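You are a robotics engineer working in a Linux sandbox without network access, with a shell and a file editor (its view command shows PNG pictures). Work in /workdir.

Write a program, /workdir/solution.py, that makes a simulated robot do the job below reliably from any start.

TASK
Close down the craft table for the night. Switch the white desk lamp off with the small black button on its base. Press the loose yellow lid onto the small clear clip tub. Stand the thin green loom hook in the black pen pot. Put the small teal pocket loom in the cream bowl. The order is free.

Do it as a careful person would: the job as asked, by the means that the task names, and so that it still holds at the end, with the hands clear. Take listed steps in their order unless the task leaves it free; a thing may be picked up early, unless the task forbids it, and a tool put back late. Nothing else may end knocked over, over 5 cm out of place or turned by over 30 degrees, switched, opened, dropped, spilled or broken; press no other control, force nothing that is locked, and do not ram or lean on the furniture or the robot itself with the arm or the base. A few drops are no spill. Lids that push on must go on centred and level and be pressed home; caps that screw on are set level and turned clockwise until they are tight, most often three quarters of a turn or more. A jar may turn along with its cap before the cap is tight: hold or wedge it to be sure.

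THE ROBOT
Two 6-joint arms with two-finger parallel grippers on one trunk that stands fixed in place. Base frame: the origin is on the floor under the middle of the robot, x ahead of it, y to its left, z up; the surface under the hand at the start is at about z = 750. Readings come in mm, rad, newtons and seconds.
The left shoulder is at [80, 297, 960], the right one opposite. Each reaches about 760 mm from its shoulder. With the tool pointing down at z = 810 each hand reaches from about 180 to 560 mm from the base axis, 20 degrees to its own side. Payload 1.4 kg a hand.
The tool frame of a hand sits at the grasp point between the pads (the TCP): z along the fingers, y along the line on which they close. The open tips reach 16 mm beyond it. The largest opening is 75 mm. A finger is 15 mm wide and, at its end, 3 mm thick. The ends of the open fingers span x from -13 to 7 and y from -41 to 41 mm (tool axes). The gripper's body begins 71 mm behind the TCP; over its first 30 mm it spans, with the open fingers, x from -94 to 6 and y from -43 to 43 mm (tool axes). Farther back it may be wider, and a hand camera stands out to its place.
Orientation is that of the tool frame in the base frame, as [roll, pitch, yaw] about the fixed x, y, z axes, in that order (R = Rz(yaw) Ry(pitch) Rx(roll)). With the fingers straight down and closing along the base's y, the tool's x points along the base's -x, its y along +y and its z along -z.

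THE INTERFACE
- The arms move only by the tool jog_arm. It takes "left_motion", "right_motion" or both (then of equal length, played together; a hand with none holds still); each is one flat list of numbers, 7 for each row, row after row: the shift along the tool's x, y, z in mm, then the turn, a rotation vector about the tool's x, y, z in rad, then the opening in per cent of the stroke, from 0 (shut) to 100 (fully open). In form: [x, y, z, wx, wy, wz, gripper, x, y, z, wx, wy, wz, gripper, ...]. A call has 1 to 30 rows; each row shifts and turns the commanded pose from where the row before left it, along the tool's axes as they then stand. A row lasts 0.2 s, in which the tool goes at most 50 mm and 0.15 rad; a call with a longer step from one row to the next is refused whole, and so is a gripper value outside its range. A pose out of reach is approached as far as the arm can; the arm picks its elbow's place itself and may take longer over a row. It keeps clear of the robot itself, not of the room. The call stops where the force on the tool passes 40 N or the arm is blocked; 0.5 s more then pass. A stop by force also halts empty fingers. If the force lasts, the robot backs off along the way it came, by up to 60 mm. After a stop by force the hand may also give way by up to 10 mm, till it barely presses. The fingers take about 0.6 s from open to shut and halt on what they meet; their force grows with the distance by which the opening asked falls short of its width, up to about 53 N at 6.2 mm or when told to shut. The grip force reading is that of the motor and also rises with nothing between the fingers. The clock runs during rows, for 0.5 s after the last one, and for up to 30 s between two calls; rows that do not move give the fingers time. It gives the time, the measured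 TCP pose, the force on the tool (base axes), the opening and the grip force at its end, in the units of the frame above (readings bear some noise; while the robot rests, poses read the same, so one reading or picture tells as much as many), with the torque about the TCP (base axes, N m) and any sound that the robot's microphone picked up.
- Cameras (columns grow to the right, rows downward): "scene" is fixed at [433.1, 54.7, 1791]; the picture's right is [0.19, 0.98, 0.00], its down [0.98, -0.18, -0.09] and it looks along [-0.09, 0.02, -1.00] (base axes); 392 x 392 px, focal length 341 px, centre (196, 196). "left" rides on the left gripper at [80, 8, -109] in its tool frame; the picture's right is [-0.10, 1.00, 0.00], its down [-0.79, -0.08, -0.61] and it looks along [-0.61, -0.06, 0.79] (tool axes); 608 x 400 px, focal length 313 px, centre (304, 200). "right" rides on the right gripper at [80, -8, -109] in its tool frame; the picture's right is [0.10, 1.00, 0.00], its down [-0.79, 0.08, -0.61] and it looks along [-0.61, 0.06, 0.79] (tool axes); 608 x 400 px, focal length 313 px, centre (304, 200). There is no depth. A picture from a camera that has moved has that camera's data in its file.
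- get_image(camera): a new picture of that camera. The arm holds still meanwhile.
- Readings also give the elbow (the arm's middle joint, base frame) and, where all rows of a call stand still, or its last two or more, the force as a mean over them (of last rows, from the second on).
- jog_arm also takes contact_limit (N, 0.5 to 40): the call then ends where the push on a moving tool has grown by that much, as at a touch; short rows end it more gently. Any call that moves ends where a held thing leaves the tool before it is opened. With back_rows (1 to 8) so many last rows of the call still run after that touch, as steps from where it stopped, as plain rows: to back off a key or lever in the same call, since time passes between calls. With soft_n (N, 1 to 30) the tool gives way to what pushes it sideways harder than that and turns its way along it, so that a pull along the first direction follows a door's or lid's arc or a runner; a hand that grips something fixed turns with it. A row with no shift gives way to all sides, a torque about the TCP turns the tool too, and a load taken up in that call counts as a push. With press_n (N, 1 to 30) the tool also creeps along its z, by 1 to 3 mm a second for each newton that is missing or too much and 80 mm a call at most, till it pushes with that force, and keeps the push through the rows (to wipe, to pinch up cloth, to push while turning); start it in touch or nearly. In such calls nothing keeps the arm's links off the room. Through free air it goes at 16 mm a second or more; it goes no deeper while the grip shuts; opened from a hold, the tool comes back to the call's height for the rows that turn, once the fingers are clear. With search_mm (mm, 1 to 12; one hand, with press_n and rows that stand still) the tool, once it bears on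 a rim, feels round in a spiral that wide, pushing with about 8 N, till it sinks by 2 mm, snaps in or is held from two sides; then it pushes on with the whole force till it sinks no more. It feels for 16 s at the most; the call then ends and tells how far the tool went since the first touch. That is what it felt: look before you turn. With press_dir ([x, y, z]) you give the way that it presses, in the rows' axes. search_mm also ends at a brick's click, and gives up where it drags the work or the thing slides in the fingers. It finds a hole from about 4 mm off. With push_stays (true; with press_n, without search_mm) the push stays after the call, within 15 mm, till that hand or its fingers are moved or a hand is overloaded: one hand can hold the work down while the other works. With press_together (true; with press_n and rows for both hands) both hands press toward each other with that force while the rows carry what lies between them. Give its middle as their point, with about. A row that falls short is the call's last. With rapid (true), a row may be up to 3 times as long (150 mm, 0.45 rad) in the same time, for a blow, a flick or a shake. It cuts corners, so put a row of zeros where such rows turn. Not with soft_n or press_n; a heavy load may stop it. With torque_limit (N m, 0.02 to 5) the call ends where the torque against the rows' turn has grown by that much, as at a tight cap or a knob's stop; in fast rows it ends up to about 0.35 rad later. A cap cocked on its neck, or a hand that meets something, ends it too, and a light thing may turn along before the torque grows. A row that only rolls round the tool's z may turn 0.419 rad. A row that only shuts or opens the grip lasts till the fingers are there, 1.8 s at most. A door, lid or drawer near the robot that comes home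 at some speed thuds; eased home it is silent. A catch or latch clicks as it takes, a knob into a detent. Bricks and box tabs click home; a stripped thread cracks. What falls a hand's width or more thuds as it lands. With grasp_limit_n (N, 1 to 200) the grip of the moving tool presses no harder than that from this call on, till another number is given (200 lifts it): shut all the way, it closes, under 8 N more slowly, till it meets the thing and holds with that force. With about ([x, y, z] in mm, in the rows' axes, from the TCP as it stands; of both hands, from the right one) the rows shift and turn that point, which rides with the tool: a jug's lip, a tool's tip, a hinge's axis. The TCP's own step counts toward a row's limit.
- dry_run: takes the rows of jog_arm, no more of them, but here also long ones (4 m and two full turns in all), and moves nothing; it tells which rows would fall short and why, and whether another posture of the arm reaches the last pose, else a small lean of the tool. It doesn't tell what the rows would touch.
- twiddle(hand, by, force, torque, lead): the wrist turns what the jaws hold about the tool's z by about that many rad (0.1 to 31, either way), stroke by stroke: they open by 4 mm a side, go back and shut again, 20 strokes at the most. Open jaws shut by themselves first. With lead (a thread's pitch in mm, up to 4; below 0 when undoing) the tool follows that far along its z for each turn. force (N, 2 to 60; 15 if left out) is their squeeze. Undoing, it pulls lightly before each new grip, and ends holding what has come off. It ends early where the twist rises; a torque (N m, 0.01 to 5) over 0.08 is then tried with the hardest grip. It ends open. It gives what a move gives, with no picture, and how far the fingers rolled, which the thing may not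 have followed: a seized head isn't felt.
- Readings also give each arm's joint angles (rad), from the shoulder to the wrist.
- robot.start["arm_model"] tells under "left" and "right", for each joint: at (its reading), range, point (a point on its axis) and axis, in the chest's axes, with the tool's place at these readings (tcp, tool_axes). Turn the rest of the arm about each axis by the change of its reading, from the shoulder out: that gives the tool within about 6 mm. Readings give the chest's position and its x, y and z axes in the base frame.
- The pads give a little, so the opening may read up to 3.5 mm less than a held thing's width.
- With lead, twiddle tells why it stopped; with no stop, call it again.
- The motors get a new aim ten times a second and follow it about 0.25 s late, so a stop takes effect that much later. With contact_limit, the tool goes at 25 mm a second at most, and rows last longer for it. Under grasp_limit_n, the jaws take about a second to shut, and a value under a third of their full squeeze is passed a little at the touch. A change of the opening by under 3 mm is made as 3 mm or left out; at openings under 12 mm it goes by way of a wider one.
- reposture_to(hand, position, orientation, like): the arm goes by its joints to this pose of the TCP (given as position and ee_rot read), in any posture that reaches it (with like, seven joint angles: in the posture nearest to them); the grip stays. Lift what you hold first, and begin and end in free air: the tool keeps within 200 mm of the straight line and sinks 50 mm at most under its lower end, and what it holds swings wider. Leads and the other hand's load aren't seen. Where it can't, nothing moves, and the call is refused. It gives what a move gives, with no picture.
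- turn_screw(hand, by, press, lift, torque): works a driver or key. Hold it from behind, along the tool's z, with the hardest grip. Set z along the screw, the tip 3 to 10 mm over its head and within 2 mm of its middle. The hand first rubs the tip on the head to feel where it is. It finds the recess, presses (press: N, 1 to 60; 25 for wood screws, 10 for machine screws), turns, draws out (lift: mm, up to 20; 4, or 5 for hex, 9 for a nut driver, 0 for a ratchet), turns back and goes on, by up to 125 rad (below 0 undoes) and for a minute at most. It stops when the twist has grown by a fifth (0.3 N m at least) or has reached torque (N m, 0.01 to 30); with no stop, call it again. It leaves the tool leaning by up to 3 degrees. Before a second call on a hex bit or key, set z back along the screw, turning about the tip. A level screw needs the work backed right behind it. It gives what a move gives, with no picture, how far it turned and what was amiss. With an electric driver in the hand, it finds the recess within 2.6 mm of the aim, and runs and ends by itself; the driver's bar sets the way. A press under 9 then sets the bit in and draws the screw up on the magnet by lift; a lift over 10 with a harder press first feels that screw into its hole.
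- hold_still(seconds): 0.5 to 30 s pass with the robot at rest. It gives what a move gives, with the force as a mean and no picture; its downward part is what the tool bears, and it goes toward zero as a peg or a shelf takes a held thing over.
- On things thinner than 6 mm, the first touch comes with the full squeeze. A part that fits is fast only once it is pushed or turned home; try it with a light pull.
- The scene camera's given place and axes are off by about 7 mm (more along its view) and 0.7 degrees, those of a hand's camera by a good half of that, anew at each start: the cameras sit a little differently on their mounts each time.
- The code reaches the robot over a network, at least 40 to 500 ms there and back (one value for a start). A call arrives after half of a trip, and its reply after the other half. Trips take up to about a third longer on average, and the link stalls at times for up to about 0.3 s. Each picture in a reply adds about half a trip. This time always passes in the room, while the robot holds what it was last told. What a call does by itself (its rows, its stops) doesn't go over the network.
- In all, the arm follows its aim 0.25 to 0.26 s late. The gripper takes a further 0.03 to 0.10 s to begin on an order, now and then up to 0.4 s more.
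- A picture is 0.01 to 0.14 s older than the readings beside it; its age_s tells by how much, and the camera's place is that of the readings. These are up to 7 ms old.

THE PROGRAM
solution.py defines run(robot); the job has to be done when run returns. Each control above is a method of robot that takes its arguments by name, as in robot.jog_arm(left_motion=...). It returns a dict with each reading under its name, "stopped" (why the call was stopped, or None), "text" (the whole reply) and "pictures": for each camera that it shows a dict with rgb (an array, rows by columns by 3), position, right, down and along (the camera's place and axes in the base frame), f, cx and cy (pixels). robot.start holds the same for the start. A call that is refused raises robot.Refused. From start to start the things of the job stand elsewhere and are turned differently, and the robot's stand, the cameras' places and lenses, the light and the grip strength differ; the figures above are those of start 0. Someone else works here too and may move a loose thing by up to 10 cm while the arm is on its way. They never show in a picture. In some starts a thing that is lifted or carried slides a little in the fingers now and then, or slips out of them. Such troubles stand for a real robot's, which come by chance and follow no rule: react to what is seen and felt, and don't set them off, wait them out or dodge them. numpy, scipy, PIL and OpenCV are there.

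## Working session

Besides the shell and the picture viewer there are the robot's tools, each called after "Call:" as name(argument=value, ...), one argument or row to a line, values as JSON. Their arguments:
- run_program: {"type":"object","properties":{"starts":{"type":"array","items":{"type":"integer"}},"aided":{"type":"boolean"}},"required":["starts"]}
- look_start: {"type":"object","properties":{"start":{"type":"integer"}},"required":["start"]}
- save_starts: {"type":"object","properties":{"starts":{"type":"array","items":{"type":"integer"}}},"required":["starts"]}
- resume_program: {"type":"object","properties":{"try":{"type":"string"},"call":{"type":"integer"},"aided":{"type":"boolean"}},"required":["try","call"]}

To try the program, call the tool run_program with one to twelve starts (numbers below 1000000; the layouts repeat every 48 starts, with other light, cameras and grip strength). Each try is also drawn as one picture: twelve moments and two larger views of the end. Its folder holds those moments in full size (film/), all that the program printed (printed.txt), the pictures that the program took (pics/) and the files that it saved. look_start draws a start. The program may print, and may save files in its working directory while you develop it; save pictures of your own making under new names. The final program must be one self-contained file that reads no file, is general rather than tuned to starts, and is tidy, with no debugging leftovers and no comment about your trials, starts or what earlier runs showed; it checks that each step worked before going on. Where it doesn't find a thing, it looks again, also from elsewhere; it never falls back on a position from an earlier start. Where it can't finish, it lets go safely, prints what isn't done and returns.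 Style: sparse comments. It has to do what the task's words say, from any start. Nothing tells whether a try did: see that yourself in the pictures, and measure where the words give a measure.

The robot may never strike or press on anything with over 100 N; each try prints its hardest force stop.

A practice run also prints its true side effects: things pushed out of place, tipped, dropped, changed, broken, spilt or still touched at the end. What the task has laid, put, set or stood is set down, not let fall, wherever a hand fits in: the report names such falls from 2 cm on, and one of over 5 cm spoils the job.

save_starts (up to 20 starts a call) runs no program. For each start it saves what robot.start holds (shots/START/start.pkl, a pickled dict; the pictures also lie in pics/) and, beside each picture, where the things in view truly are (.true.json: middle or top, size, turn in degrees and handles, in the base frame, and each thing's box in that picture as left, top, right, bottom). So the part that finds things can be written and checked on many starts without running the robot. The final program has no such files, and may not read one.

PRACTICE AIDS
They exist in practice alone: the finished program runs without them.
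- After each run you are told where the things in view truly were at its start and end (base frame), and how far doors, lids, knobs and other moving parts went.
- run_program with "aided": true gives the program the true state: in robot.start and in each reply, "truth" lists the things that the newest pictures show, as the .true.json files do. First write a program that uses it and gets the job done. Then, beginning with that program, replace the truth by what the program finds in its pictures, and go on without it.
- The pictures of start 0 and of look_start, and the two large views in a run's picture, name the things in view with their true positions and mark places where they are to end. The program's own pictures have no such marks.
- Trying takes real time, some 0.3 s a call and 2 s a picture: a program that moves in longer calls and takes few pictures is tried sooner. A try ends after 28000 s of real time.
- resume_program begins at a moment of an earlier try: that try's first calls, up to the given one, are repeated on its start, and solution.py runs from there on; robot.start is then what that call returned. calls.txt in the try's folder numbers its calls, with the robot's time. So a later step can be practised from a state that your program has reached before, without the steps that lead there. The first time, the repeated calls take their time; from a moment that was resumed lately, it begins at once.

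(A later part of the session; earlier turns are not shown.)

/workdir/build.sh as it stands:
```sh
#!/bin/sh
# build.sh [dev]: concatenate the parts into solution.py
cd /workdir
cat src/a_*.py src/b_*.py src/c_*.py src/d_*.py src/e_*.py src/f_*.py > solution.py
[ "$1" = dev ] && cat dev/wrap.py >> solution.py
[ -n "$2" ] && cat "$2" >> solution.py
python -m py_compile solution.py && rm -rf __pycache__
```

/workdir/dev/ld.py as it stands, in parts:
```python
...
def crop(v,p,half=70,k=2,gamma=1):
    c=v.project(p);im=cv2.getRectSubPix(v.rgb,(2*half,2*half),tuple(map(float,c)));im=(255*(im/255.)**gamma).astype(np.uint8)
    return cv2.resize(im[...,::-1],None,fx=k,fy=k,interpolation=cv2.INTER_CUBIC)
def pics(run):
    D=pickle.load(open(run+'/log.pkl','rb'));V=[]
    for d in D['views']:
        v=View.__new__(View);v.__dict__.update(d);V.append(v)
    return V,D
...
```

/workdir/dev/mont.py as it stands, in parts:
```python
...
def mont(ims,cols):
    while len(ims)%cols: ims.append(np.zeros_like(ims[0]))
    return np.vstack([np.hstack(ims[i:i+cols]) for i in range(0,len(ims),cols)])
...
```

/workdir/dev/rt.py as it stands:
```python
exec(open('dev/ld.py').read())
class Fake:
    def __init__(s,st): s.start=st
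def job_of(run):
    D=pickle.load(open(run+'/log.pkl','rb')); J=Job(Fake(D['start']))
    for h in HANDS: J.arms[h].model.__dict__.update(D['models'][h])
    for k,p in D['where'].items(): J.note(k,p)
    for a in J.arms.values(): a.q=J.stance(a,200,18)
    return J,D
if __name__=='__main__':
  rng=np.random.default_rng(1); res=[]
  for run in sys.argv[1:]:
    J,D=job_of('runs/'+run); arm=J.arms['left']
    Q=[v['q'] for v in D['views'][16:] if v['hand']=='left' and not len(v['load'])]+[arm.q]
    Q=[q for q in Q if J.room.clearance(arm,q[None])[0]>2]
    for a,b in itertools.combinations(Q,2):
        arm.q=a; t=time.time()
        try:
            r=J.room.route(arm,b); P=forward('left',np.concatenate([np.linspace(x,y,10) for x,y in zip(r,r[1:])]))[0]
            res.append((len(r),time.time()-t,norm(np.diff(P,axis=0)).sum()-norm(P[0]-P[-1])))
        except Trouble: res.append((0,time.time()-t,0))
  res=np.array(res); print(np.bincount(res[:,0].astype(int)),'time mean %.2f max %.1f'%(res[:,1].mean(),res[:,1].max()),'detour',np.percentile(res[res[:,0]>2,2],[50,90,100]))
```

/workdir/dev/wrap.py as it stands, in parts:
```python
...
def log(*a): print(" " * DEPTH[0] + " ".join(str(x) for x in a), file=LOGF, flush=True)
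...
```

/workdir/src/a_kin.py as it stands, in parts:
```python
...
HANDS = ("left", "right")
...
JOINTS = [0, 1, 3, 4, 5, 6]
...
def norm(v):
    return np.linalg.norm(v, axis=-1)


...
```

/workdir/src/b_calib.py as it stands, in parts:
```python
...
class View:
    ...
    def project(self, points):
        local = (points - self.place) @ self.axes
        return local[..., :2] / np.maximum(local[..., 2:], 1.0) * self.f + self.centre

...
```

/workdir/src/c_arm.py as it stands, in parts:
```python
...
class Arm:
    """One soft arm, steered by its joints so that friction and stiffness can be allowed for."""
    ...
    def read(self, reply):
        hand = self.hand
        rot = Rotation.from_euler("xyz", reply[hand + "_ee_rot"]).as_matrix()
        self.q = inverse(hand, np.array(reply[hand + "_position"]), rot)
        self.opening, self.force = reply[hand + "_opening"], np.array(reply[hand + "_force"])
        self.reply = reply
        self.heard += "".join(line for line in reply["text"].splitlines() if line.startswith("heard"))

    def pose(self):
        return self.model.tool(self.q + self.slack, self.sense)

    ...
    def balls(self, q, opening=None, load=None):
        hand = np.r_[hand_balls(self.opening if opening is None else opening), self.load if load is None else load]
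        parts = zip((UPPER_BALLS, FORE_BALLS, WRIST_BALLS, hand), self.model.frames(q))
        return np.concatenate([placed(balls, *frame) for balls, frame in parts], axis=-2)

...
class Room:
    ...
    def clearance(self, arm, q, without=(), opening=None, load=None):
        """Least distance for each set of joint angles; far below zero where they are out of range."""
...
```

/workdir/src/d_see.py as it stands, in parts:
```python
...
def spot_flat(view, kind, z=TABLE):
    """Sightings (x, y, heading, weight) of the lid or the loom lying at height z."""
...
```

```bash
cd /workdir; grep -h ">>" runs/*/log.txt | sed -E 's/.*>> //; s/[0-9]+(\.[0-9]+)?/N/g' | cut -c1-170 | sort | uniq -c | sort -rn | head -20; grep -l "thud" runs/*/log.txt | tr '\n' ' '
```

```text
    131 None ['heard: click']
     62 None ['heard: snap']
      9 stopped in row N (left hand): the arm was blocked; the commanded pose is now the measured one ['stopped in row N (left hand): the arm was blocked; the commanded pose is n
      4 stopped in row N (right hand): the arm was blocked; the commanded pose is now the measured one ['heard: snap', 'stopped in row N (right hand): the arm was blocked; the co
      3 stopped in row N (right hand): the arm was blocked; the commanded pose is now the measured one ['stopped in row N (right hand): the arm was blocked; the commanded pose is
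      3 stopped in row N (left hand): the arm was blocked; the commanded pose is now the measured one ['heard: snap', 'stopped in row N (left hand): the arm was blocked; the comm
      2 stopped in row N (right hand): the force on the tool passed its limit at N N (the readings are from after the stop); the commanded pose is now the measured one ['heard: c
      1 stopped in row N (right hand): the arm was blocked; the commanded pose is now the measured one ['heard: click', 'stopped in row N (right hand): the arm was blocked; the c
      1 None ['heard: thud, thud']
      1 None ["right hand out of reach, approached as far as the arm can: row N (row N: the arm would meet the robot's body; short by N mm and N rad)"]
      1 None ["right hand out of reach, approached as far as the arm can: row N (row N: the arm can't take that pose from this posture; short by N mm and N rad)"]
runs/018_start31/log.txt 
```

```bash
cd /workdir; cat > dev/x_d.py <<'E'

_send2 = Arm.send; DROPPED = {}
def send2(self, orders, **o):
    held = JOB[0].held if JOB else None
    if held and held[0] is self and len(self.load):
        kind = held[1].kind; DROPPED[kind] = DROPPED.get(kind, 0) + 1
        if DROPPED[kind] == 2:
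            _send2(self, orders[:max(1, len(orders) // 3)], **o)
            g = self.grip; self.grip = 100.0; _send2(self, [self.order]); self.grip = g; _send2(self, [self.order])
            print("DROP", kind, self.pose()[0].round()); log("DROP", kind)
            self.order, self.drag = self.q, np.zeros(6)
            return False
    return _send2(self, orders, **o)
Arm.send = send2
E
./build.sh dev dev/x_d.py
```

```text
(no output)
```

Call:
run_program(
  starts=[49,52,53,57],
  aided=true,
)

```text
start 49: the program ran to its end; ended at 343 s after 172 calls; force stops 0; side effects: pen pot pencil2 was pushed out of place; pocket loom is still touched; picture: runs/036_start49/film.png
truly, at the start (base frame, mm): desk lamp switch middle [720.0, 133.0, 772.0], slid to -0.0 (shut 0.0, open 2.0); clip tub middle [432.0, 327.0, 765.0], turned 140.0 degrees; spare loom hook middle [244.0, 306.0, 753.0], turned -166.0 degrees; pen pot top [358.0, -38.0, 754.0], turned -1.0 degrees; pocket loom middle [369.0, 69.0, 761.0], turned -33.0 degrees; sorting bowl top [336.0, -151.0, 757.0], turned 92.0 degrees; pencil middle [342.0, -66.0, 839.0], turned 62.0 degrees; pen middle [345.0, -13.0, 825.0], turned -65.0 degrees; pencil middle [374.0, -10.0, 839.0], turned -120.0 degrees; marker pen middle [341.0, -36.0, 821.0], turned 106.0 degrees; pen middle [373.0, -62.0, 825.0], turned 119.0 degrees; pen middle [386.0, -39.0, 825.0], turned -179.0 degrees; pen pot middle [358.0, -38.0, 799.0], turned -1.0 degrees; sorting bowl middle [336.0, -151.0, 769.0], turned 92.0 degrees; lid middle [540.0, 200.0, 755.0], turned -90.0 degrees; desk lamp middle [714.0, 219.0, 978.0], turned -143.0 degrees
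truly, at the end (base frame, mm): desk lamp switch middle [720.0, 133.0, 772.0], slid to -0.0 (shut 0.0, open 2.0); spare loom hook middle [244.0, 306.0, 753.0], turned -166.0 degrees; pen pot top [358.0, -38.0, 754.0], turned -1.0 degrees; pocket loom middle [349.0, -171.0, 869.0], turned -58.0 degrees; sorting bowl top [336.0, -151.0, 757.0], turned 92.0 degrees; pencil middle [342.0, -66.0, 839.0], turned 62.0 degrees; sorting bowl middle [336.0, -151.0, 769.0], turned 92.0 degrees; pen middle [371.0, -63.0, 825.0], turned 106.0 degrees; pen middle [379.0, -53.0, 824.0], turned 97.0 degrees; pencil middle [378.0, -39.0, 827.0], turned 135.0 degrees; marker pen middle [341.0, -36.0, 821.0], turned 106.0 degrees; pen pot middle [358.0, -38.0, 799.0], turned -1.0 degrees; pen middle [344.0, -13.0, 825.0], turned -77.0 degrees; loom hook middle [538.0, -392.0, 753.0], turned 48.0 degrees; kitchen scale middle [300.0, -600.0, 759.0], turned -90.0 degrees; peg loom middle [660.0, -233.0, 761.0], turned 81.0 degrees
truly, parts that move: desk lamp switch slides from 0 (shut) to 2 (open) mm: -0 at the start, -0 to 1.3 on the way, -0 at the end
DROP lid [529. 170. 830.]
Setback: a move was cut short.
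DROP loom [395.  60. 853.]
Setback: a move was cut short.
solution.py:246: RuntimeWarning: invalid value encountered in cast
  hull = cv2.convexHull(np.clip(self.project(points), -5000, 5000).astype(np.int32))
Setback: Residuals are not finite in the initial point..
  r = _umath_linalg.det(a, signature=signature)
Setback: SVD did not converge.
Setback: SVD did not converge.
Setback: SVD did not converge.
Setback: SVD did not converge.
Setback: cannot convert float NaN to integer.
Not done: the loom is not in the bowl; the hook is not in the pot

start 52: the program ran to its end; ended at 598 s after 325 calls; force stops 0; side effects: none; picture: runs/036_start52/film.png
truly, at the start (base frame, mm): desk lamp switch middle [768.0, 392.0, 772.0], slid to -0.0 (shut 0.0, open 2.0); clip tub middle [551.0, 231.0, 765.0], turned 44.0 degrees; spare loom hook middle [308.0, 131.0, 753.0], turned 169.0 degrees; pen pot top [537.0, -105.0, 754.0], turned -163.0 degrees; pocket loom middle [623.0, 165.0, 761.0], turned -132.0 degrees; sorting bowl top [716.0, -25.0, 757.0], turned -46.0 degrees; pen middle [510.0, -112.0, 825.0], turned 18.0 degrees; pen middle [515.0, -86.0, 825.0], turned -44.0 degrees; box lid middle [360.0, 757.0, 957.0], turned -37.0 degrees; pencil middle [530.0, -136.0, 839.0], turned 77.0 degrees; gift box middle [360.0, 757.0, 908.0], turned -37.0 degrees; pencil middle [544.0, -74.0, 839.0], turned -101.0 degrees; marker pen middle [553.0, -102.0, 821.0], turned -57.0 degrees; pen middle [557.0, -125.0, 825.0], turned 132.0 degrees; pen pot middle [537.0, -105.0, 799.0], turned -163.0 degrees; top right chest drawer middle [333.0, 809.0, 735.0], slid to 0.0 (shut 0.0, open 343.0)
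truly, at the end (base frame, mm): spare loom hook middle [536.0, -110.0, 806.0], turned 158.0 degrees; pen pot top [537.0, -105.0, 754.0], turned -163.0 degrees; pocket loom middle [706.0, -22.0, 776.0], turned 151.0 degrees; sorting bowl top [706.0, -22.0, 757.0], turned -48.0 degrees; pencil middle [527.0, -135.0, 839.0], turned 60.0 degrees; lid middle [553.0, 231.0, 778.0], turned -85.0 degrees; pen middle [510.0, -112.0, 825.0], turned 18.0 degrees; pen middle [515.0, -86.0, 825.0], turned -43.0 degrees; box lid middle [360.0, 757.0, 957.0], turned -37.0 degrees; pen middle [556.0, -126.0, 825.0], turned 122.0 degrees; gift box middle [360.0, 757.0, 908.0], turned -37.0 degrees; pen pot middle [537.0, -105.0, 799.0], turned -163.0 degrees; marker pen middle [554.0, -101.0, 822.0], turned -104.0 degrees; pencil middle [544.0, -74.0, 839.0], turned -100.0 degrees
truly, parts that move: desk lamp switch slides from 0 (shut) to 2 (open) mm: -0 at the start, -0 to 0.9 on the way, -0 at the end; top right chest drawer slides from 0 (shut) to 343 (open) mm: 0 at the start, 0 to 0 on the way, 0 at the end; band drawer slides from 0 (shut) to 280 (open) mm: 0 at the start, 0 to 0 on the way, 0 at the end
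Setback: the spot to press is out of reach.
Setback: the spot to press is out of reach.
Setback: the spot to press is out of reach.
Setback: the lid cannot be brought to its place.
Setback: the lid cannot be brought to its place.
Setback: the lid cannot be brought to its place.
Setback: the loom cannot be brought to its place.
Setback: the loom cannot be brought to its place.
Setback: the loom cannot be brought to its place.
DROP hook [343. 146. 810.]
Setback: a move was cut short.
DROP lid [582. 297. 820.]
Setback: a move was cut short.
DROP loom [627. 112. 811.]
Setback: a move was cut short.
All done.

start 53: the program ran to its end; ended at 2884 s after 844 calls; force stops 0; side effects: none; picture: runs/036_start53/film.png
truly, at the start (base frame, mm): desk lamp switch middle [720.0, 133.0, 772.0], slid to -0.0 (shut 0.0, open 2.0); clip tub middle [461.0, 95.0, 765.0], turned 127.0 degrees; spare loom hook middle [251.0, 245.0, 753.0], turned 74.0 degrees; pen pot top [297.0, -16.0, 754.0], turned -55.0 degrees; pocket loom middle [371.0, 126.0, 761.0], turned -58.0 degrees; sorting bowl top [363.0, -209.0, 757.0], turned 27.0 degrees; pencil middle [265.0, -20.0, 839.0], turned 8.0 degrees; pen middle [286.0, -43.0, 825.0], turned 65.0 degrees; pencil middle [329.0, -13.0, 839.0], turned -174.0 degrees; pen middle [313.0, -39.0, 825.0], turned 127.0 degrees; pen middle [309.0, 9.0, 825.0], turned -119.0 degrees; marker pen middle [289.0, -1.0, 821.0], turned 52.0 degrees; pen pot middle [297.0, -16.0, 799.0], turned -55.0 degrees; sorting bowl middle [363.0, -209.0, 769.0], turned 27.0 degrees; lid middle [540.0, 200.0, 755.0], turned -90.0 degrees; desk lamp middle [714.0, 219.0, 978.0], turned -143.0 degrees
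truly, at the end (base frame, mm): clip tub middle [461.0, 94.0, 765.0], turned 127.0 degrees; pen pot top [297.0, -16.0, 754.0], turned -55.0 degrees; pocket loom middle [388.0, 78.0, 760.0], turned -56.0 degrees; sorting bowl top [363.0, -209.0, 757.0], turned 27.0 degrees; sorting bowl middle [363.0, -209.0, 769.0], turned 27.0 degrees; kitchen scale middle [300.0, -600.0, 759.0], turned -90.0 degrees; pen middle [286.0, -43.0, 825.0], turned 65.0 degrees; kitchen scale tare button middle [214.0, -655.0, 769.0], slid to -0.0 (shut 0.0, open 2.0); pencil middle [265.0, -20.0, 839.0], turned 8.0 degrees; loom hook middle [538.0, -392.0, 753.0], turned 48.0 degrees; pen middle [309.0, 9.0, 825.0], turned -119.0 degrees; marker pen middle [289.0, -1.0, 821.0], turned 52.0 degrees; pen pot middle [297.0, -16.0, 799.0], turned -55.0 degrees; lid middle [461.0, 94.0, 778.0], turned -111.0 degrees; tool drawer middle [342.0, -630.0, 651.0], slid to 0.0 (shut 0.0, open 280.0)
truly, parts that move: desk lamp switch slides from 0 (shut) to 2 (open) mm: -0 at the start, -0 to 0.3 on the way, -0 at the end; kitchen scale tare button slides from 0 (shut) to 2 (open) mm: -0 at the start, -0 to -0 on the way, -0 at the end; tool drawer slides from 0 (shut) to 280 (open) mm: 0 at the start, 0 to 0 on the way, 0 at the end
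DROP lid [536. 160. 817.]
Setback: a move was cut short.
DROP loom [434.  80. 842.]
Setback: a move was cut short.
Setback: the loom was not found.
Setback: the loom was not found.
DROP hook [261. 229. 812.]
Setback: a move was cut short.
Setback: the loom was not found.
Setback: the loom was not found.
Setback: the loom was not found.
Not done: the loom is not in the bowl

start 57: the program ran to its end; ended at 564 s after 302 calls; force stops 0; side effects: none; picture: runs/036_start57/film.png
truly, at the start (base frame, mm): desk lamp switch middle [670.0, 133.0, 772.0], slid to -0.0 (shut 0.0, open 2.0); clip tub middle [294.0, 331.0, 765.0], turned 9.0 degrees; spare loom hook middle [242.0, 212.0, 753.0], turned -162.0 degrees; pen pot top [239.0, 80.0, 754.0], turned 20.0 degrees; pocket loom middle [339.0, 63.0, 761.0], turned 82.0 degrees; sorting bowl top [342.0, -204.0, 757.0], turned 134.0 degrees; C-clip middle [303.0, 320.0, 755.0], turned -162.0 degrees; pencil middle [245.0, 111.0, 839.0], turned -99.0 degrees; C-clip middle [289.0, 318.0, 755.0], turned 104.0 degrees; C-clip middle [307.0, 333.0, 755.0], turned -42.0 degrees; C-clip middle [281.0, 329.0, 755.0], turned -110.0 degrees; C-clip middle [299.0, 343.0, 755.0], turned -177.0 degrees; C-clip middle [286.0, 342.0, 755.0], turned 75.0 degrees; pen middle [266.0, 88.0, 825.0], turned -158.0 degrees; loom hook middle [488.0, -392.0, 753.0], turned 48.0 degrees; pen middle [218.0, 99.0, 825.0], turned -44.0 degrees
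truly, at the end (base frame, mm): clip tub middle [297.0, 332.0, 765.0], turned 8.0 degrees; spare loom hook middle [261.0, 79.0, 815.0], turned 179.0 degrees; pen pot top [239.0, 80.0, 754.0], turned 20.0 degrees; pocket loom middle [342.0, -204.0, 776.0], turned 15.0 degrees; sorting bowl top [342.0, -204.0, 757.0], turned 135.0 degrees; lid middle [297.0, 332.0, 778.0], turned -31.0 degrees; pencil middle [245.0, 111.0, 839.0], turned -100.0 degrees; sorting bowl middle [342.0, -204.0, 769.0], turned 135.0 degrees; pen middle [218.0, 99.0, 825.0], turned -44.0 degrees; pen middle [266.0, 90.0, 825.0], turned -152.0 degrees; kitchen scale middle [250.0, -600.0, 759.0], turned -90.0 degrees; marker pen middle [223.0, 76.0, 821.0], turned 126.0 degrees; loom hook middle [488.0, -392.0, 753.0], turned 48.0 degrees; pen middle [262.0, 62.0, 825.0], turned 140.0 degrees; pen pot middle [239.0, 80.0, 799.0], turned 20.0 degrees; pencil middle [234.0, 48.0, 839.0], turned 82.0 degrees
truly, parts that move: desk lamp switch slides from 0 (shut) to 2 (open) mm: -0 at the start, -0 to 0.7 on the way, -0 at the end
DROP lid [441. 209. 836.]
Setback: a move was cut short.
Setback: the tub cannot be made out.
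DROP loom [366. -11. 836.]
Setback: a move was cut short.
DROP hook [285. 224. 812.]
Setback: a move was cut short.
All done.
```

```bash
cd /workdir; echo == 52; grep -n -E "^ *hints|^  ?=> |^ measure|^begin" runs/036_start52/log.txt | head -34 | cut -c1-170; echo == 49; grep -n -m1 "nan" runs/036_start49/log.txt | cut -c1-200; n=$(grep -n -m1 "nan" runs/036_start49/log.txt | cut -d: -f1); sed -n "$((n-42)),$((n+3))p" runs/036_start49/log.txt | cut -c1-170
```

```text
== 52
1:begin() #0
34:  => [view, view, view, view, view] 39.6s
38:  => view 4.3s
39: hints([view, view, view, view, view], pot) #31
40:  => [[ 569.59 -180.67], [529.78 -88.11], [872.43  39.47]] 0.8s
41: measure([view, view, view, view, view], pot, [ 569.59 -180.67]) #31
42: hints([view, view, view, view, view], lamp) #31
43:  => [[786.65 436.35], [153.74 348.35], [384.91 576.84]] 4.9s
44: measure([view, view, view, view, view], lamp, [786.65 436.35]) #31
45:  => [750.6  394.39   0.86] 0.4s
46: hints([view, view, view, view, view], bowl) #31
47:  => [[703.3  -20.51]] 1.8s
48: measure([view, view, view, view, view], bowl, [703.3  -20.51]) #31
49: hints([view, view, view, view, view], tub) #31
50:  => [[538.52 235.13], [142.34 192.13], [130.29 409.24]] 2.1s
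51: measure([view, view, view, view, view], tub, [538.52 235.13]) #31
52:  => [538.21 235.03   0.  ] 0.8s
53: hints([view, view, view, view, view], lid) #31
56:  => [[581.01 314.62], [578.67 312.18], [ 834.83 -109.27], [617.5 339.5]] 0.8s
57: measure([view, view, view, view, view], lid, [581.01 314.62]) #31
58:  => [581.01 314.62   0.19] 0.4s
59: hints([view, view, view, view, view], loom) #31
62:  => [[610.14 168.64], [607.09 165.59], [634.  204.5], [568.  138.5]] 0.6s
63: measure([view, view, view, view, view], loom, [610.14 168.64]) #31
64:  => [610.14 168.64   0.84] 0.2s
65: hints([view, view, view, view, view], hook) #31
68:  => [[296.64 133.48], [303.37 133.36], [256.   141.72], [431.12 321.33]] 1.1s
69: measure([view, view, view, view, view], hook, [296.64 133.48]) #31
70:  => [359.49 121.41   2.95] 0.5s
90:  => view 2.6s
91: => False 2.6s
111:  => view 2.8s
112: => False 2.8s
132:  => view 3.0s
== 49
387:  mv#171 l t343 [nan nan nan] F [-0.9  2.8  1.5] o33.0 g25 lag [ -1   0   0   0 -10  -8]
    mv#152 r t307 [ 348.4 -159.7  919.5] F [ 2.9  1.8 -0.6] o75.0 g0 lag [-6 -8 -5  4 -9  2]
    pic 32 right ties 6 slack [-0.2 -0.1 -0.1 -0.2 -0.  -0.3]
    => [view] 4.6s
   measure([view], bowl, [ 336.23 -159.88]) #153
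    => [ 336.27 -159.98    0.  ] 0.0s
   => True 4.6s
 fetch(loom) #153
  find(loom) #153
   inspect(loom, [397.08  60.94]) #153
    look(loom, [397.08  60.94], []) #153
     mv#154 r t311 [ 252.3 -364.1  986.5] F [1.7 0.4 0.6] o75.0 g0 lag [  4 -15  16  -1   2   2]
     mv#155 l t313 [330.9 207.  915.3] F [-1.1  1.2  0.8] o75.0 g0 lag [ -1  23 -23   1  -6  -1]
     mv#156 l t315 [424.1  70.7 844.2] F [-5.1  2.8 -0.2] o75.0 g0 lag [  1  18 -13  -1   4   4]
     pic 33 left ties 6 slack [ 0.4 -0.4  0.2  0.5  1.  -1.2]
     => [view] 8.4s
    measure([view], loom, [397.08  60.94]) #157
     => [399.45  60.64  -0.62] 0.0s
    => True 8.5s
  fetch(loom, arr(24, 3)) #157
   => [left, Hold(loom [-2.2  0.  17.6] tilt 20), 0, None] 1.9s
  pick(left, Hold(loom [-2.2  0.  17.6] tilt 20), 0) #157
   mv#158 l t322 [408.   72.5 841.2] F [ 9.4 -3.1 -1.2] o56.3 g0 lag [  3 -12   2  -1  10 -10]
   mv#159 l t324 [383.5  72.2 831.4] F [ 4.2 -1.6 -2.2] o56.3 g0 lag [  3 -14   9  -6  10  -6]
   pic 34 left ties 6 slack [-0.1 -0.2 -0.1  1.1  0.9 -0.1]
   measure([view], loom, [399.45  60.64  -0.62], [399.45  60.64  -0.62]) #160
    => [399.16  60.48  -0.63] 0.0s
   mv#161 l t327 [395.2  62.1 783.7] F [-3.   1.9  1.2] o56.3 g0 lag [ -1  12  -1 -16   6  -1]
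   settle(left, [397.36  61.79 782.62], R(z=[ 0.28 -0.2  -0.94]), 1.50) #161
    mv#162 l t328 [397.9  59.9 783.1] F [-2.   1.3  1.1] o56.3 g0 lag [-7 14 -4 -6  1 -3]
    mv#163 l t329 [397.3  62.6 782.4] F [-4.5  2.3  0.5] o56.3 g0 lag [-8 14 -5  1  0  0]
   mv#164 l t331 [396.   62.9 770. ] F [ 0.7 -2.4  0.1] o56.3 g0 lag [ -6  13   4 -13  -2  -4]
   lower(left, [397.36  61.79 767.62], R(z=[ 0.28 -0.2  -0.94])) #164
    mv#165 l t332 [397.9  62.  769.1] F [-0.2  0.2  2.5] o56.3 g0 lag [  2  17   2 -11   9   2]
    mv#166 l t333 [399.   62.3 767.2] F [-2.7  2.6  2.8] o56.1 g0 lag [ 3 15 -3 -9  8 -6]
    => -0.37 2.3s
   set_grip(left, 0) #166
    mv#167 l t335 [400.   60.  767.2] F [-1.9  2.2  2. ] o33.0 g25 lag [-2 12  1 -5  5 -4]
   mv#168 l t336 [398.7  60.6 806.1] F [-2.3  1.6 -3.3] o33.0 g25 lag [  1 -10 -13  10   6  -3]
  => [left, Hold(loom [ 0.9  0.  17.2] tilt 20)] 31.0s
 bring(left, Hold(loom [ 0.9  0.  17.2] tilt 20)) #168
  mv#169 l t338 [448.1  83.8 846.9] F [ 1.2 -1.7 -2. ] o33.0 g24 lag [ -5  -8 -19   8  -4  -8]
  mv#170 l t341 [450.5 -87.9 910.4] F [-9.6 10.4 -3. ] o33.0 g24 lag [  1  20 -30  14   8   4]
  mv#171 l t343 [nan nan nan] F [-0.9  2.8  1.5] o33.0 g25 lag [ -1   0   0   0 -10  -8]
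  pic 35 left ties 0 slack [0. 0. 0. 0. 0. 0.]
  see_hold(left, Hold(loom [ 0.9  0.  17.2] tilt 20), view) #172
recover() #172
```

View /workdir/runs/036_start49/film.png

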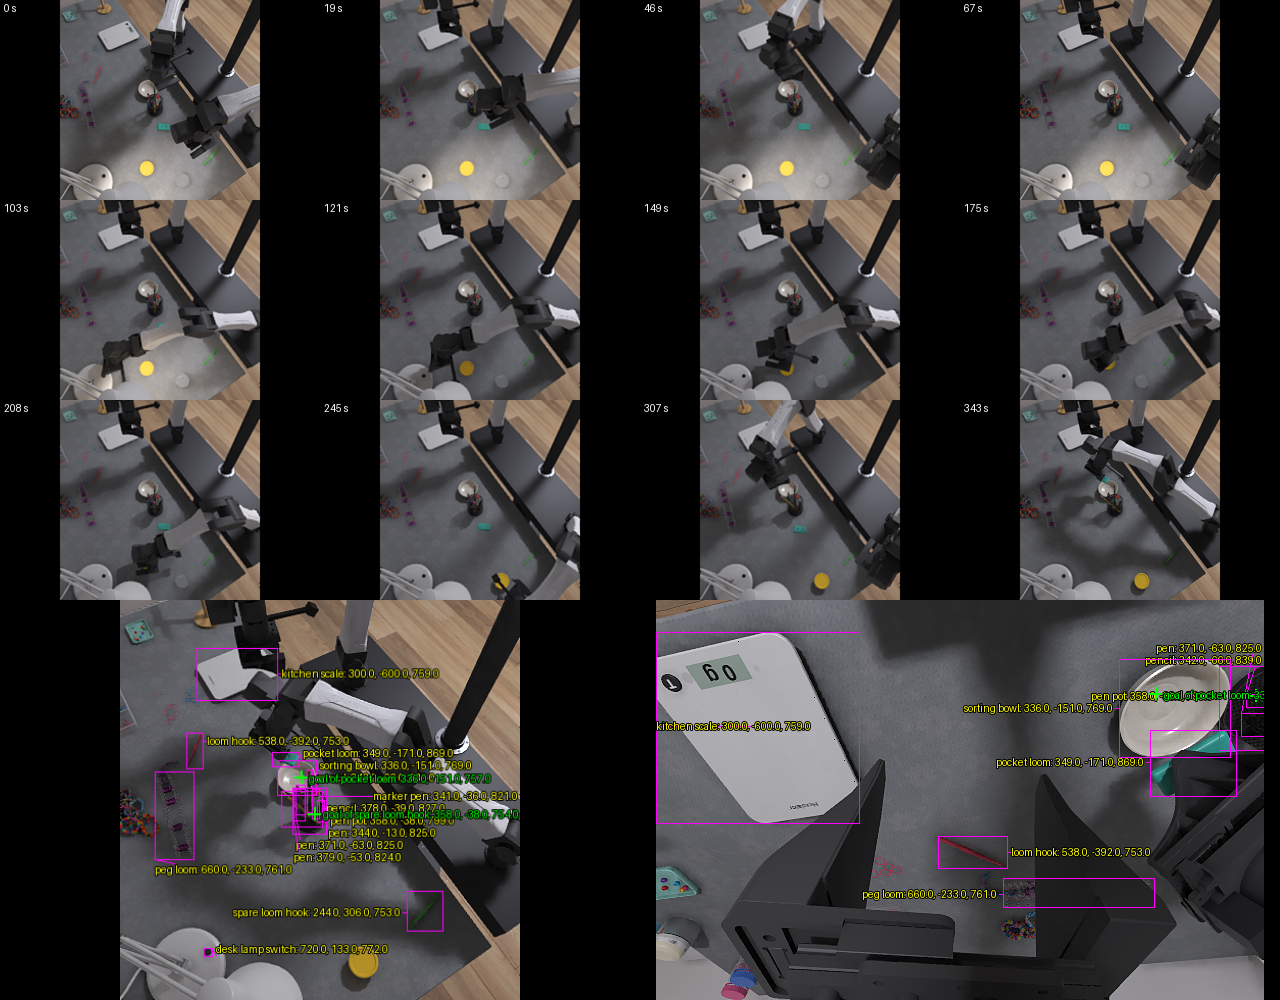

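```bash
cd /workdir; export OPENBLAS_NUM_THREADS=1; grep -n "JOINTS" src/*; cat > /tmp/b.py <<'E'
exec(open('dev/rt.py').read().split("if __name__")[0])
np.set_printoptions(precision=3)
J,D=job_of('runs/036_start49')
st=D['start']
print([k for k in st if 'joint' in k])
for h in HANDS: print(np.array(st[h+'_joint angles'])[JOINTS]-J.arms[h].__class__(Fake(st),h,J.arms[h].model).q)
arm=J.arms['left']; arm.opening=33
for m in D['moves'][-5:]:
    print(m[0],m[1],'->',m[2],'ord',m[3])
    if m[0]=='left' and not np.isnan(m[1]).any():
        path=np.linspace(m[1],m[3],12); print('   clr',J.room.clearance(arm,path,['loom','arm']).round())
print(D['where']['pot'])
E
python /tmp/b.py; ls runs/036_start49/film | head -20; tail -5 runs/036_start49/calls.txt | cut -c1-300
```

```text
src/a_kin.py:29:JOINTS = [0, 1, 3, 4, 5, 6]
['left_joint angles', 'right_joint angles']
[-0.001  0.001 -0.     0.    -0.002 -0.001]
[-0.001 -0.     0.001 -0.     0.001  0.001]
left [ 0.592  0.668  1.842  0.354  1.587 -0.028] -> [ 0.597  0.671  1.837  0.35   1.59  -0.031] ord [ 0.596  0.679  1.839  0.349  1.593 -0.033]
   clr [-19. -19. -20. -20. -20. -21. -21. -22. -22. -22. -23. -23.]
left [ 0.597  0.671  1.837  0.35   1.59  -0.031] -> [ 0.598  0.58   1.803  0.475  1.592 -0.034] ord [ 0.599  0.567  1.789  0.49   1.595 -0.035]
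   clr [-19. -15. -10.  -6.  -2.   3.   7.  11.  16.  15.  15.  14.]
left [ 0.598  0.58   1.803  0.475  1.592 -0.034] -> [ 0.501  0.553  1.681  0.552  1.573 -0.242] ord [ 0.499  0.543  1.67   0.555  1.568 -0.252]
   clr [14. 18. 21. 25. 28. 31. 35. 39. 43. 48. 53. 55.]
left [ 0.501  0.553  1.681  0.552  1.573 -0.242] -> [0.78  0.837 0.974 0.854 1.661 0.016] ord [0.782 0.85  0.963 0.862 1.666 0.024]
   clr [55. 48. 39. 30. 24. 22. 25. 28. 29. 32. 32. 33.]
left [0.78  0.837 0.974 0.854 1.661 0.016] -> [ 1.009    nan    nan    nan  1.593 -0.03 ] ord [ 1.012  1.238  0.353  1.283  1.579 -0.037]
   clr [35. 36. 38. 41. 42. 39. 35. 33. 32. 33. 35. 40.]
[361.098 -47.462 345.985 -43.218 338.613 -84.612 383.583 -10.311]
00_0s.png
01_19s.png
02_46s.png
03_67s.png
04_103s.png
05_121s.png
06_149s.png
07_175s.png
08_208s.png
09_245s.png
10_307s.png
11_343s.png
168 336.3 s jog_arm
169 338.2 s jog_arm
170 340.7 s jog_arm
171 342.9 s jog_arm
172 343.1 s get_image
```

```bash
cd /workdir; export OPENBLAS_NUM_THREADS=1; cat > /tmp/b.py <<'E'
exec(open('dev/ld.py').read())
V,D=pics('runs/036_start49')
for i,v in enumerate(V):
    t=getattr(v,'truth',[])
    P=[(x['name'],np.round(x['centre']).tolist()) for x in t if x['name']=='pencil']
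    if P and i>15: print(i,v.call,v.hand,P)
E
python /tmp/b.py; grep -n "pic 2[6-9]\|pic 3[0-2]\|DROP" runs/036_start49/log.txt | cut -c1-60
```

```text
16 36 left [('pencil', [342.0, -66.0, 839.0]), ('pencil', [374.0, -10.0, 839.0])]
17 38 left [('pencil', [374.0, -10.0, 839.0]), ('pencil', [342.0, -66.0, 839.0])]
18 40 left [('pencil', [374.0, -10.0, 839.0]), ('pencil', [342.0, -66.0, 839.0])]
19 62 left [('pencil', [342.0, -66.0, 839.0])]
20 66 left [('pencil', [374.0, -10.0, 839.0]), ('pencil', [342.0, -66.0, 839.0])]
21 69 left [('pencil', [374.0, -10.0, 839.0]), ('pencil', [342.0, -66.0, 839.0])]
22 87 left [('pencil', [342.0, -66.0, 839.0])]
23 91 left [('pencil', [374.0, -10.0, 839.0]), ('pencil', [342.0, -66.0, 839.0])]
24 93 left [('pencil', [374.0, -10.0, 839.0])]
25 103 left [('pencil', [342.0, -66.0, 839.0]), ('pencil', [374.0, -10.0, 839.0])]
26 105 left [('pencil', [342.0, -66.0, 839.0])]
27 124 left [('pencil', [342.0, -66.0, 839.0]), ('pencil', [374.0, -10.0, 839.0])]
28 127 right [('pencil', [342.0, -66.0, 839.0]), ('pencil', [374.0, -10.0, 839.0])]
29 131 left [('pencil', [374.0, -10.0, 839.0]), ('pencil', [342.0, -66.0, 839.0])]
30 137 right [('pencil', [374.0, -10.0, 839.0]), ('pencil', [342.0, -66.0, 839.0])]
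31 151 right [('pencil', [342.0, -66.0, 839.0]), ('pencil', [378.0, -39.0, 827.0])]
32 153 right [('pencil', [342.0, -66.0, 839.0]), ('pencil', [378.0, -39.0, 827.0])]
33 157 left [('pencil', [378.0, -39.0, 827.0]), ('pencil', [342.0, -66.0, 839.0])]
34 160 left [('pencil', [378.0, -39.0, 827.0]), ('pencil', [342.0, -66.0, 839.0])]
35 172 left [('pencil', [342.0, -66.0, 839.0]), ('pencil', [378.0, -39.0, 827.0])]
172:  DROP lid
237: pic 26 left ties 6 slack [-0.  -0.3 -0.2  1.5 -0.  -0.7
272:  pic 27 left ties 6 slack [-0.3  0.9  0.3 -0.5 -0.7  1.
281:    pic 28 right ties 6 slack [-0.5  0.2 -0.1 -0.8 -0.3 
293:     pic 29 left ties 6 slack [ 0.4 -0.4 -0.3  0.2  1.2 
306:   pic 30 right ties 6 slack [-0.1  0.1 -0.3  0.1  0.5  
325:  DROP loom
336:  pic 31 right ties 6 slack [-0.2  0.  -0.  -0.7 -0.3  0
346:    pic 32 right ties 6 slack [-0.2 -0.1 -0.1 -0.2 -0.  
```

```bash
cd /workdir; export OPENBLAS_NUM_THREADS=1; sed -n 300,337p runs/036_start49/log.txt | cut -c1-150;  cat > /tmp/b.py <<'E'
exec(open('dev/rt.py').read().split("if __name__")[0])
np.set_printoptions(precision=2)
J,D=job_of('runs/036_start49')
L=[l for l in open('runs/036_start49/log.txt') if 'mv#' in l]
for l,m in zip(L,D['moves']):
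    n=int(l.split('#')[1].split()[0])
    if 133<=n<=151:
        arm=J.arms[m[0]]; arm.opening=56
        path=np.linspace(m[1],m[2],12); b=arm.balls(path); pb=J.room.balls['pencils']
        d=(cdist(b.reshape(-1,4)[:,:3],pb[:,:3]).reshape(12,-1,len(pb))-b[...,3:]-pb[:,3]).min(axis=2)
        print(n,m[0],m[2],'pencil gap',d.min(axis=1).round(),d.min(axis=0).argmin())
E
python /tmp/b.py
```

```text
  pick(right, Hold(loom [ 0.  0. 16.] tilt 0), 1) #131
   mv#132 l t266 [347.5 204.2 928.4] F [ 4.  -1.4  0.6] o75.0 g0 lag [-8 -9  5  8  6 -6]
   mv#133 l t268 [252.3 360.4 984.8] F [2.8 0.  1.4] o75.0 g0 lag [ -9 -11   6   8   8 -13]
   mv#134 r t274 [303.6  -9.  994.9] F [ 0.9 -0.1  1.3] o56.1 g0 lag [ -2  12 -23  12  -6  -9]
   mv#135 r t276 [248.  -21.5 907.3] F [-1.2 -3.3 -0.9] o56.1 g0 lag [ 4  7  3 -3  8 -8]
   mv#136 r t278 [378.1  61.  833.5] F [-4.9 -6.   0.3] o56.1 g0 lag [ -2  10 -12  -3   1  -1]
   pic 30 right ties 6 slack [-0.1  0.1 -0.3  0.1  0.5  0.8]
   measure([view], loom, [375.97  59.96  -0.6 ], [375.97  59.96  -0.6 ]) #137
    => [376.    59.58  -0.6 ] 0.0s
   mv#138 r t281 [375.2  61.2 784.1] F [ 0.3 -0.2  1.9] o56.1 g0 lag [ 1 18 -3  0 -5 -2]
   settle(right, [376.    59.58 781.  ], R(z=[ 0.  0. -1.]), 1.50) #138
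    mv#139 r t282 [375.1  59.3 779.4] F [ 0.8  0.8 -0.4] o56.1 g0 lag [ -7  14 -14   5   1  -8]
   mv#140 r t283 [377.9  59.8 770.8] F [-0.3  0.8  1.2] o56.1 g0 lag [-2 17  0 -2 -4  2]
   lower(right, [376.    59.58 766.  ], R(z=[ 0.  0. -1.])) #140
    mv#141 r t285 [377.1  59.1 769.2] F [1.4 0.2 1.5] o56.1 g0 lag [ 4 17  2 -2  3  1]
    mv#142 r t286 [375.2  58.7 766. ] F [-2.8 -5.2  1.6] o56.1 g0 lag [ 3 15  0 -2 -6 -3]
    => 0.03 2.2s
   set_grip(right, 0) #142
    mv#143 r t288 [375.9  60.6 766. ] F [1.4 1.8 2.3] o33.2 g26 lag [ 2 14  3  2 -5  0]
   mv#144 r t289 [376.6  61.1 807. ] F [-0.3 -0.2 -2. ] o33.2 g26 lag [ -2 -12 -15  11  -5  -2]
  => [right, Hold(loom [ 0.6  0.  16. ] tilt 0)] 38.5s
 bring(right, Hold(loom [ 0.6  0.  16. ] tilt 0)) #144
  mv#145 r t292 [395.1  60.  853.3] F [4.2 6.5 0.3] o33.2 g26 lag [ -2  -7 -13   6  -3   7]
  mv#146 r t293 [394.9  59.9 853.1] F [ 1.6  1.7 -0.3] o74.8 g0 lag [ -3  -7 -14   7  -4   2]
  mv#147 r t297 [394.7  60.  853.4] F [ 3.5  3.4 -0.6] o0.0 g42 lag [ -3  -6 -14   6  -4  -1]
  DROP loom
  TROUBLE a move was cut short
 TROUBLE a move was cut short
recover() #147
 put_back() #147
  mv#148 r t298 [397.1  60.9 898.1] F [-0.4 -0.5 -1.7] o0.0 g42 lag [ -4 -21   0  -2  -4  -4]
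 draw_back() #148
loom_is_stowed() #148
 look(bowl, [ 336.23 -159.88    0.  ]) #148
  mv#149 r t301 [421.5 -43.9 950.8] F [2.6 2.8 0.3] o75.0 g0 lag [ -2 -13   3   5   3   8]
  mv#150 r t304 [ 345.5 -151.4  918.2] F [ 1.9  0.7 -0.5] o75.0 g0 lag [ -3 -14   2   6  -1   7]
  pic 31 right ties 6 slack [-0.2  0.  -0.  -0.7 -0.3  0.1]
  => [view] 9.0s
133 left [-0.32 -0.08  1.9   1.41  1.59  0.01] pencil gap [172. 191. 211. 229. 247. 265. 281. 297. 313. 327. 341. 354.] 55
134 right [ 0.85  0.34  1.34  1.19  1.27 -0.6 ] pencil gap [256. 234. 209. 184. 156. 129. 102.  78.  63.  56.  58.  70.] 43
135 right [ 1.07  0.56  1.4   1.35  1.44 -0.96] pencil gap [70. 67. 66. 66. 68. 71. 73. 74. 74. 75. 78. 81.] 43
136 right [ 0.97  0.89  1.1   1.09  1.52 -1.63] pencil gap [81. 72. 65. 60. 57. 53. 43. 36. 34. 36. 40. 35.] 23
138 right [ 0.98  0.94  1.21  0.93  1.51 -1.62] pencil gap [35. 36. 36. 37. 37. 38. 38. 39. 40. 40. 40. 40.] 41
139 right [ 0.97  0.96  1.2   0.94  1.52 -1.63] pencil gap [40. 40. 40. 40. 40. 41. 41. 41. 41. 41. 41. 41.] 24
140 right [ 0.97  0.97  1.21  0.9   1.51 -1.63] pencil gap [41. 41. 41. 41. 41. 41. 42. 42. 42. 42. 42. 42.] 24
141 right [ 0.97  0.97  1.22  0.9   1.52 -1.63] pencil gap [42. 42. 42. 43. 43. 43. 43. 43. 43. 43. 43. 43.] 19
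142 right [ 0.98  0.98  1.22  0.9   1.52 -1.62] pencil gap [43. 42. 42. 42. 42. 42. 42. 42. 42. 42. 42. 42.] 23
143 right [ 0.98  0.98  1.22  0.89  1.52 -1.63] pencil gap [42. 42. 42. 42. 42. 42. 42. 43. 43. 43. 43. 43.] 23
144 right [ 0.97  0.91  1.17  1.01  1.51 -1.64] pencil gap [43. 43. 43. 43. 42. 42. 42. 41. 40. 39. 38. 38.] 41
145 right [ 0.92  0.8   1.2   0.94  1.48 -1.4 ] pencil gap [38. 37. 36. 36. 35. 34. 33. 32. 31. 30. 30. 29.] 19
146 right [ 0.92  0.8   1.2   0.94  1.48 -1.4 ] pencil gap [29. 29. 29. 29. 29. 29. 29. 29. 29. 29. 29. 29.] 19
147 right [ 0.92  0.8   1.2   0.94  1.48 -1.39] pencil gap [29. 30. 30. 30. 30. 30. 30. 30. 30. 30. 30. 30.] 19
148 right [ 0.92  0.78  1.05  1.09  1.48 -1.4 ] pencil gap [30. 30. 30. 30. 30. 31. 31. 32. 32. 32. 33. 34.] 19
149 right [ 0.73  0.6   1.15  1.16  1.55 -0.94] pencil gap [34. 27. 20. 13.  6. -1. -4. -4.  1.  9. 18. 26.] 29
150 right [ 0.5   0.53  1.43  1.32  1.52 -0.03] pencil gap [26. 30. 35. 29. 22. 16. 13. 12. 13. 14. 17. 20.] 28
```

```bash
cd /workdir; export OPENBLAS_NUM_THREADS=1; grep -n "DROP loom" -A40 runs/036_start53/log.txt | grep "pic " | head -4; cat > /tmp/b.py <<'E'
exec(open('dev/ld.py').read())
V,D=pics('runs/036_start53')
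ims=[]
for i,v in enumerate(V):
    if i<28 or len(ims)>=6: continue
    P=np.array([390,76,760.]); c=v.project(P)
    if 60<c[0]<548 and 50<c[1]<350 and norm(v.place-P)<330: ims.append(crop(v,P,60,3,.7)); print(i,[x for x in getattr(v,'truth',[]) if x['name']=='pocket loom'][:1] if len(ims)==1 else '')
ims.append(crop(V[[i for i,v in enumerate(V) if i>16 and list(spot_flat(v,'loom'))][-1]],np.array([373,124,760.]),60,3,.7))
cv2.imwrite('dev/m.png',mont(ims,4))
E
python /tmp/b.py
```

```text
322-  pic 30 right ties 6 slack [-0.   0.4 -0.3 -0.4 -0.3  0.1]
332-    pic 31 right ties 6 slack [ 0.1  0.1 -0.3 -0.2 -0.1 -0. ]
344-     pic 32 left ties 6 slack [ 0.2  0.3 -0.4 -0.4  0.1 -0.6]
349-     pic 33 left ties 6 slack [ 0.1 -0.1 -0.4  0.9  0.2  0.1]
28 [{'name': 'pocket loom', 'centre': [371.0, 126.0, 761.0], 'size': [62.0, 34.0, 23.0], 'yaw': -58.0, 'tilt': 0, 'foot_top_z': [750.0, 773.0]}]
29 
32 
33 
34 
35 
```

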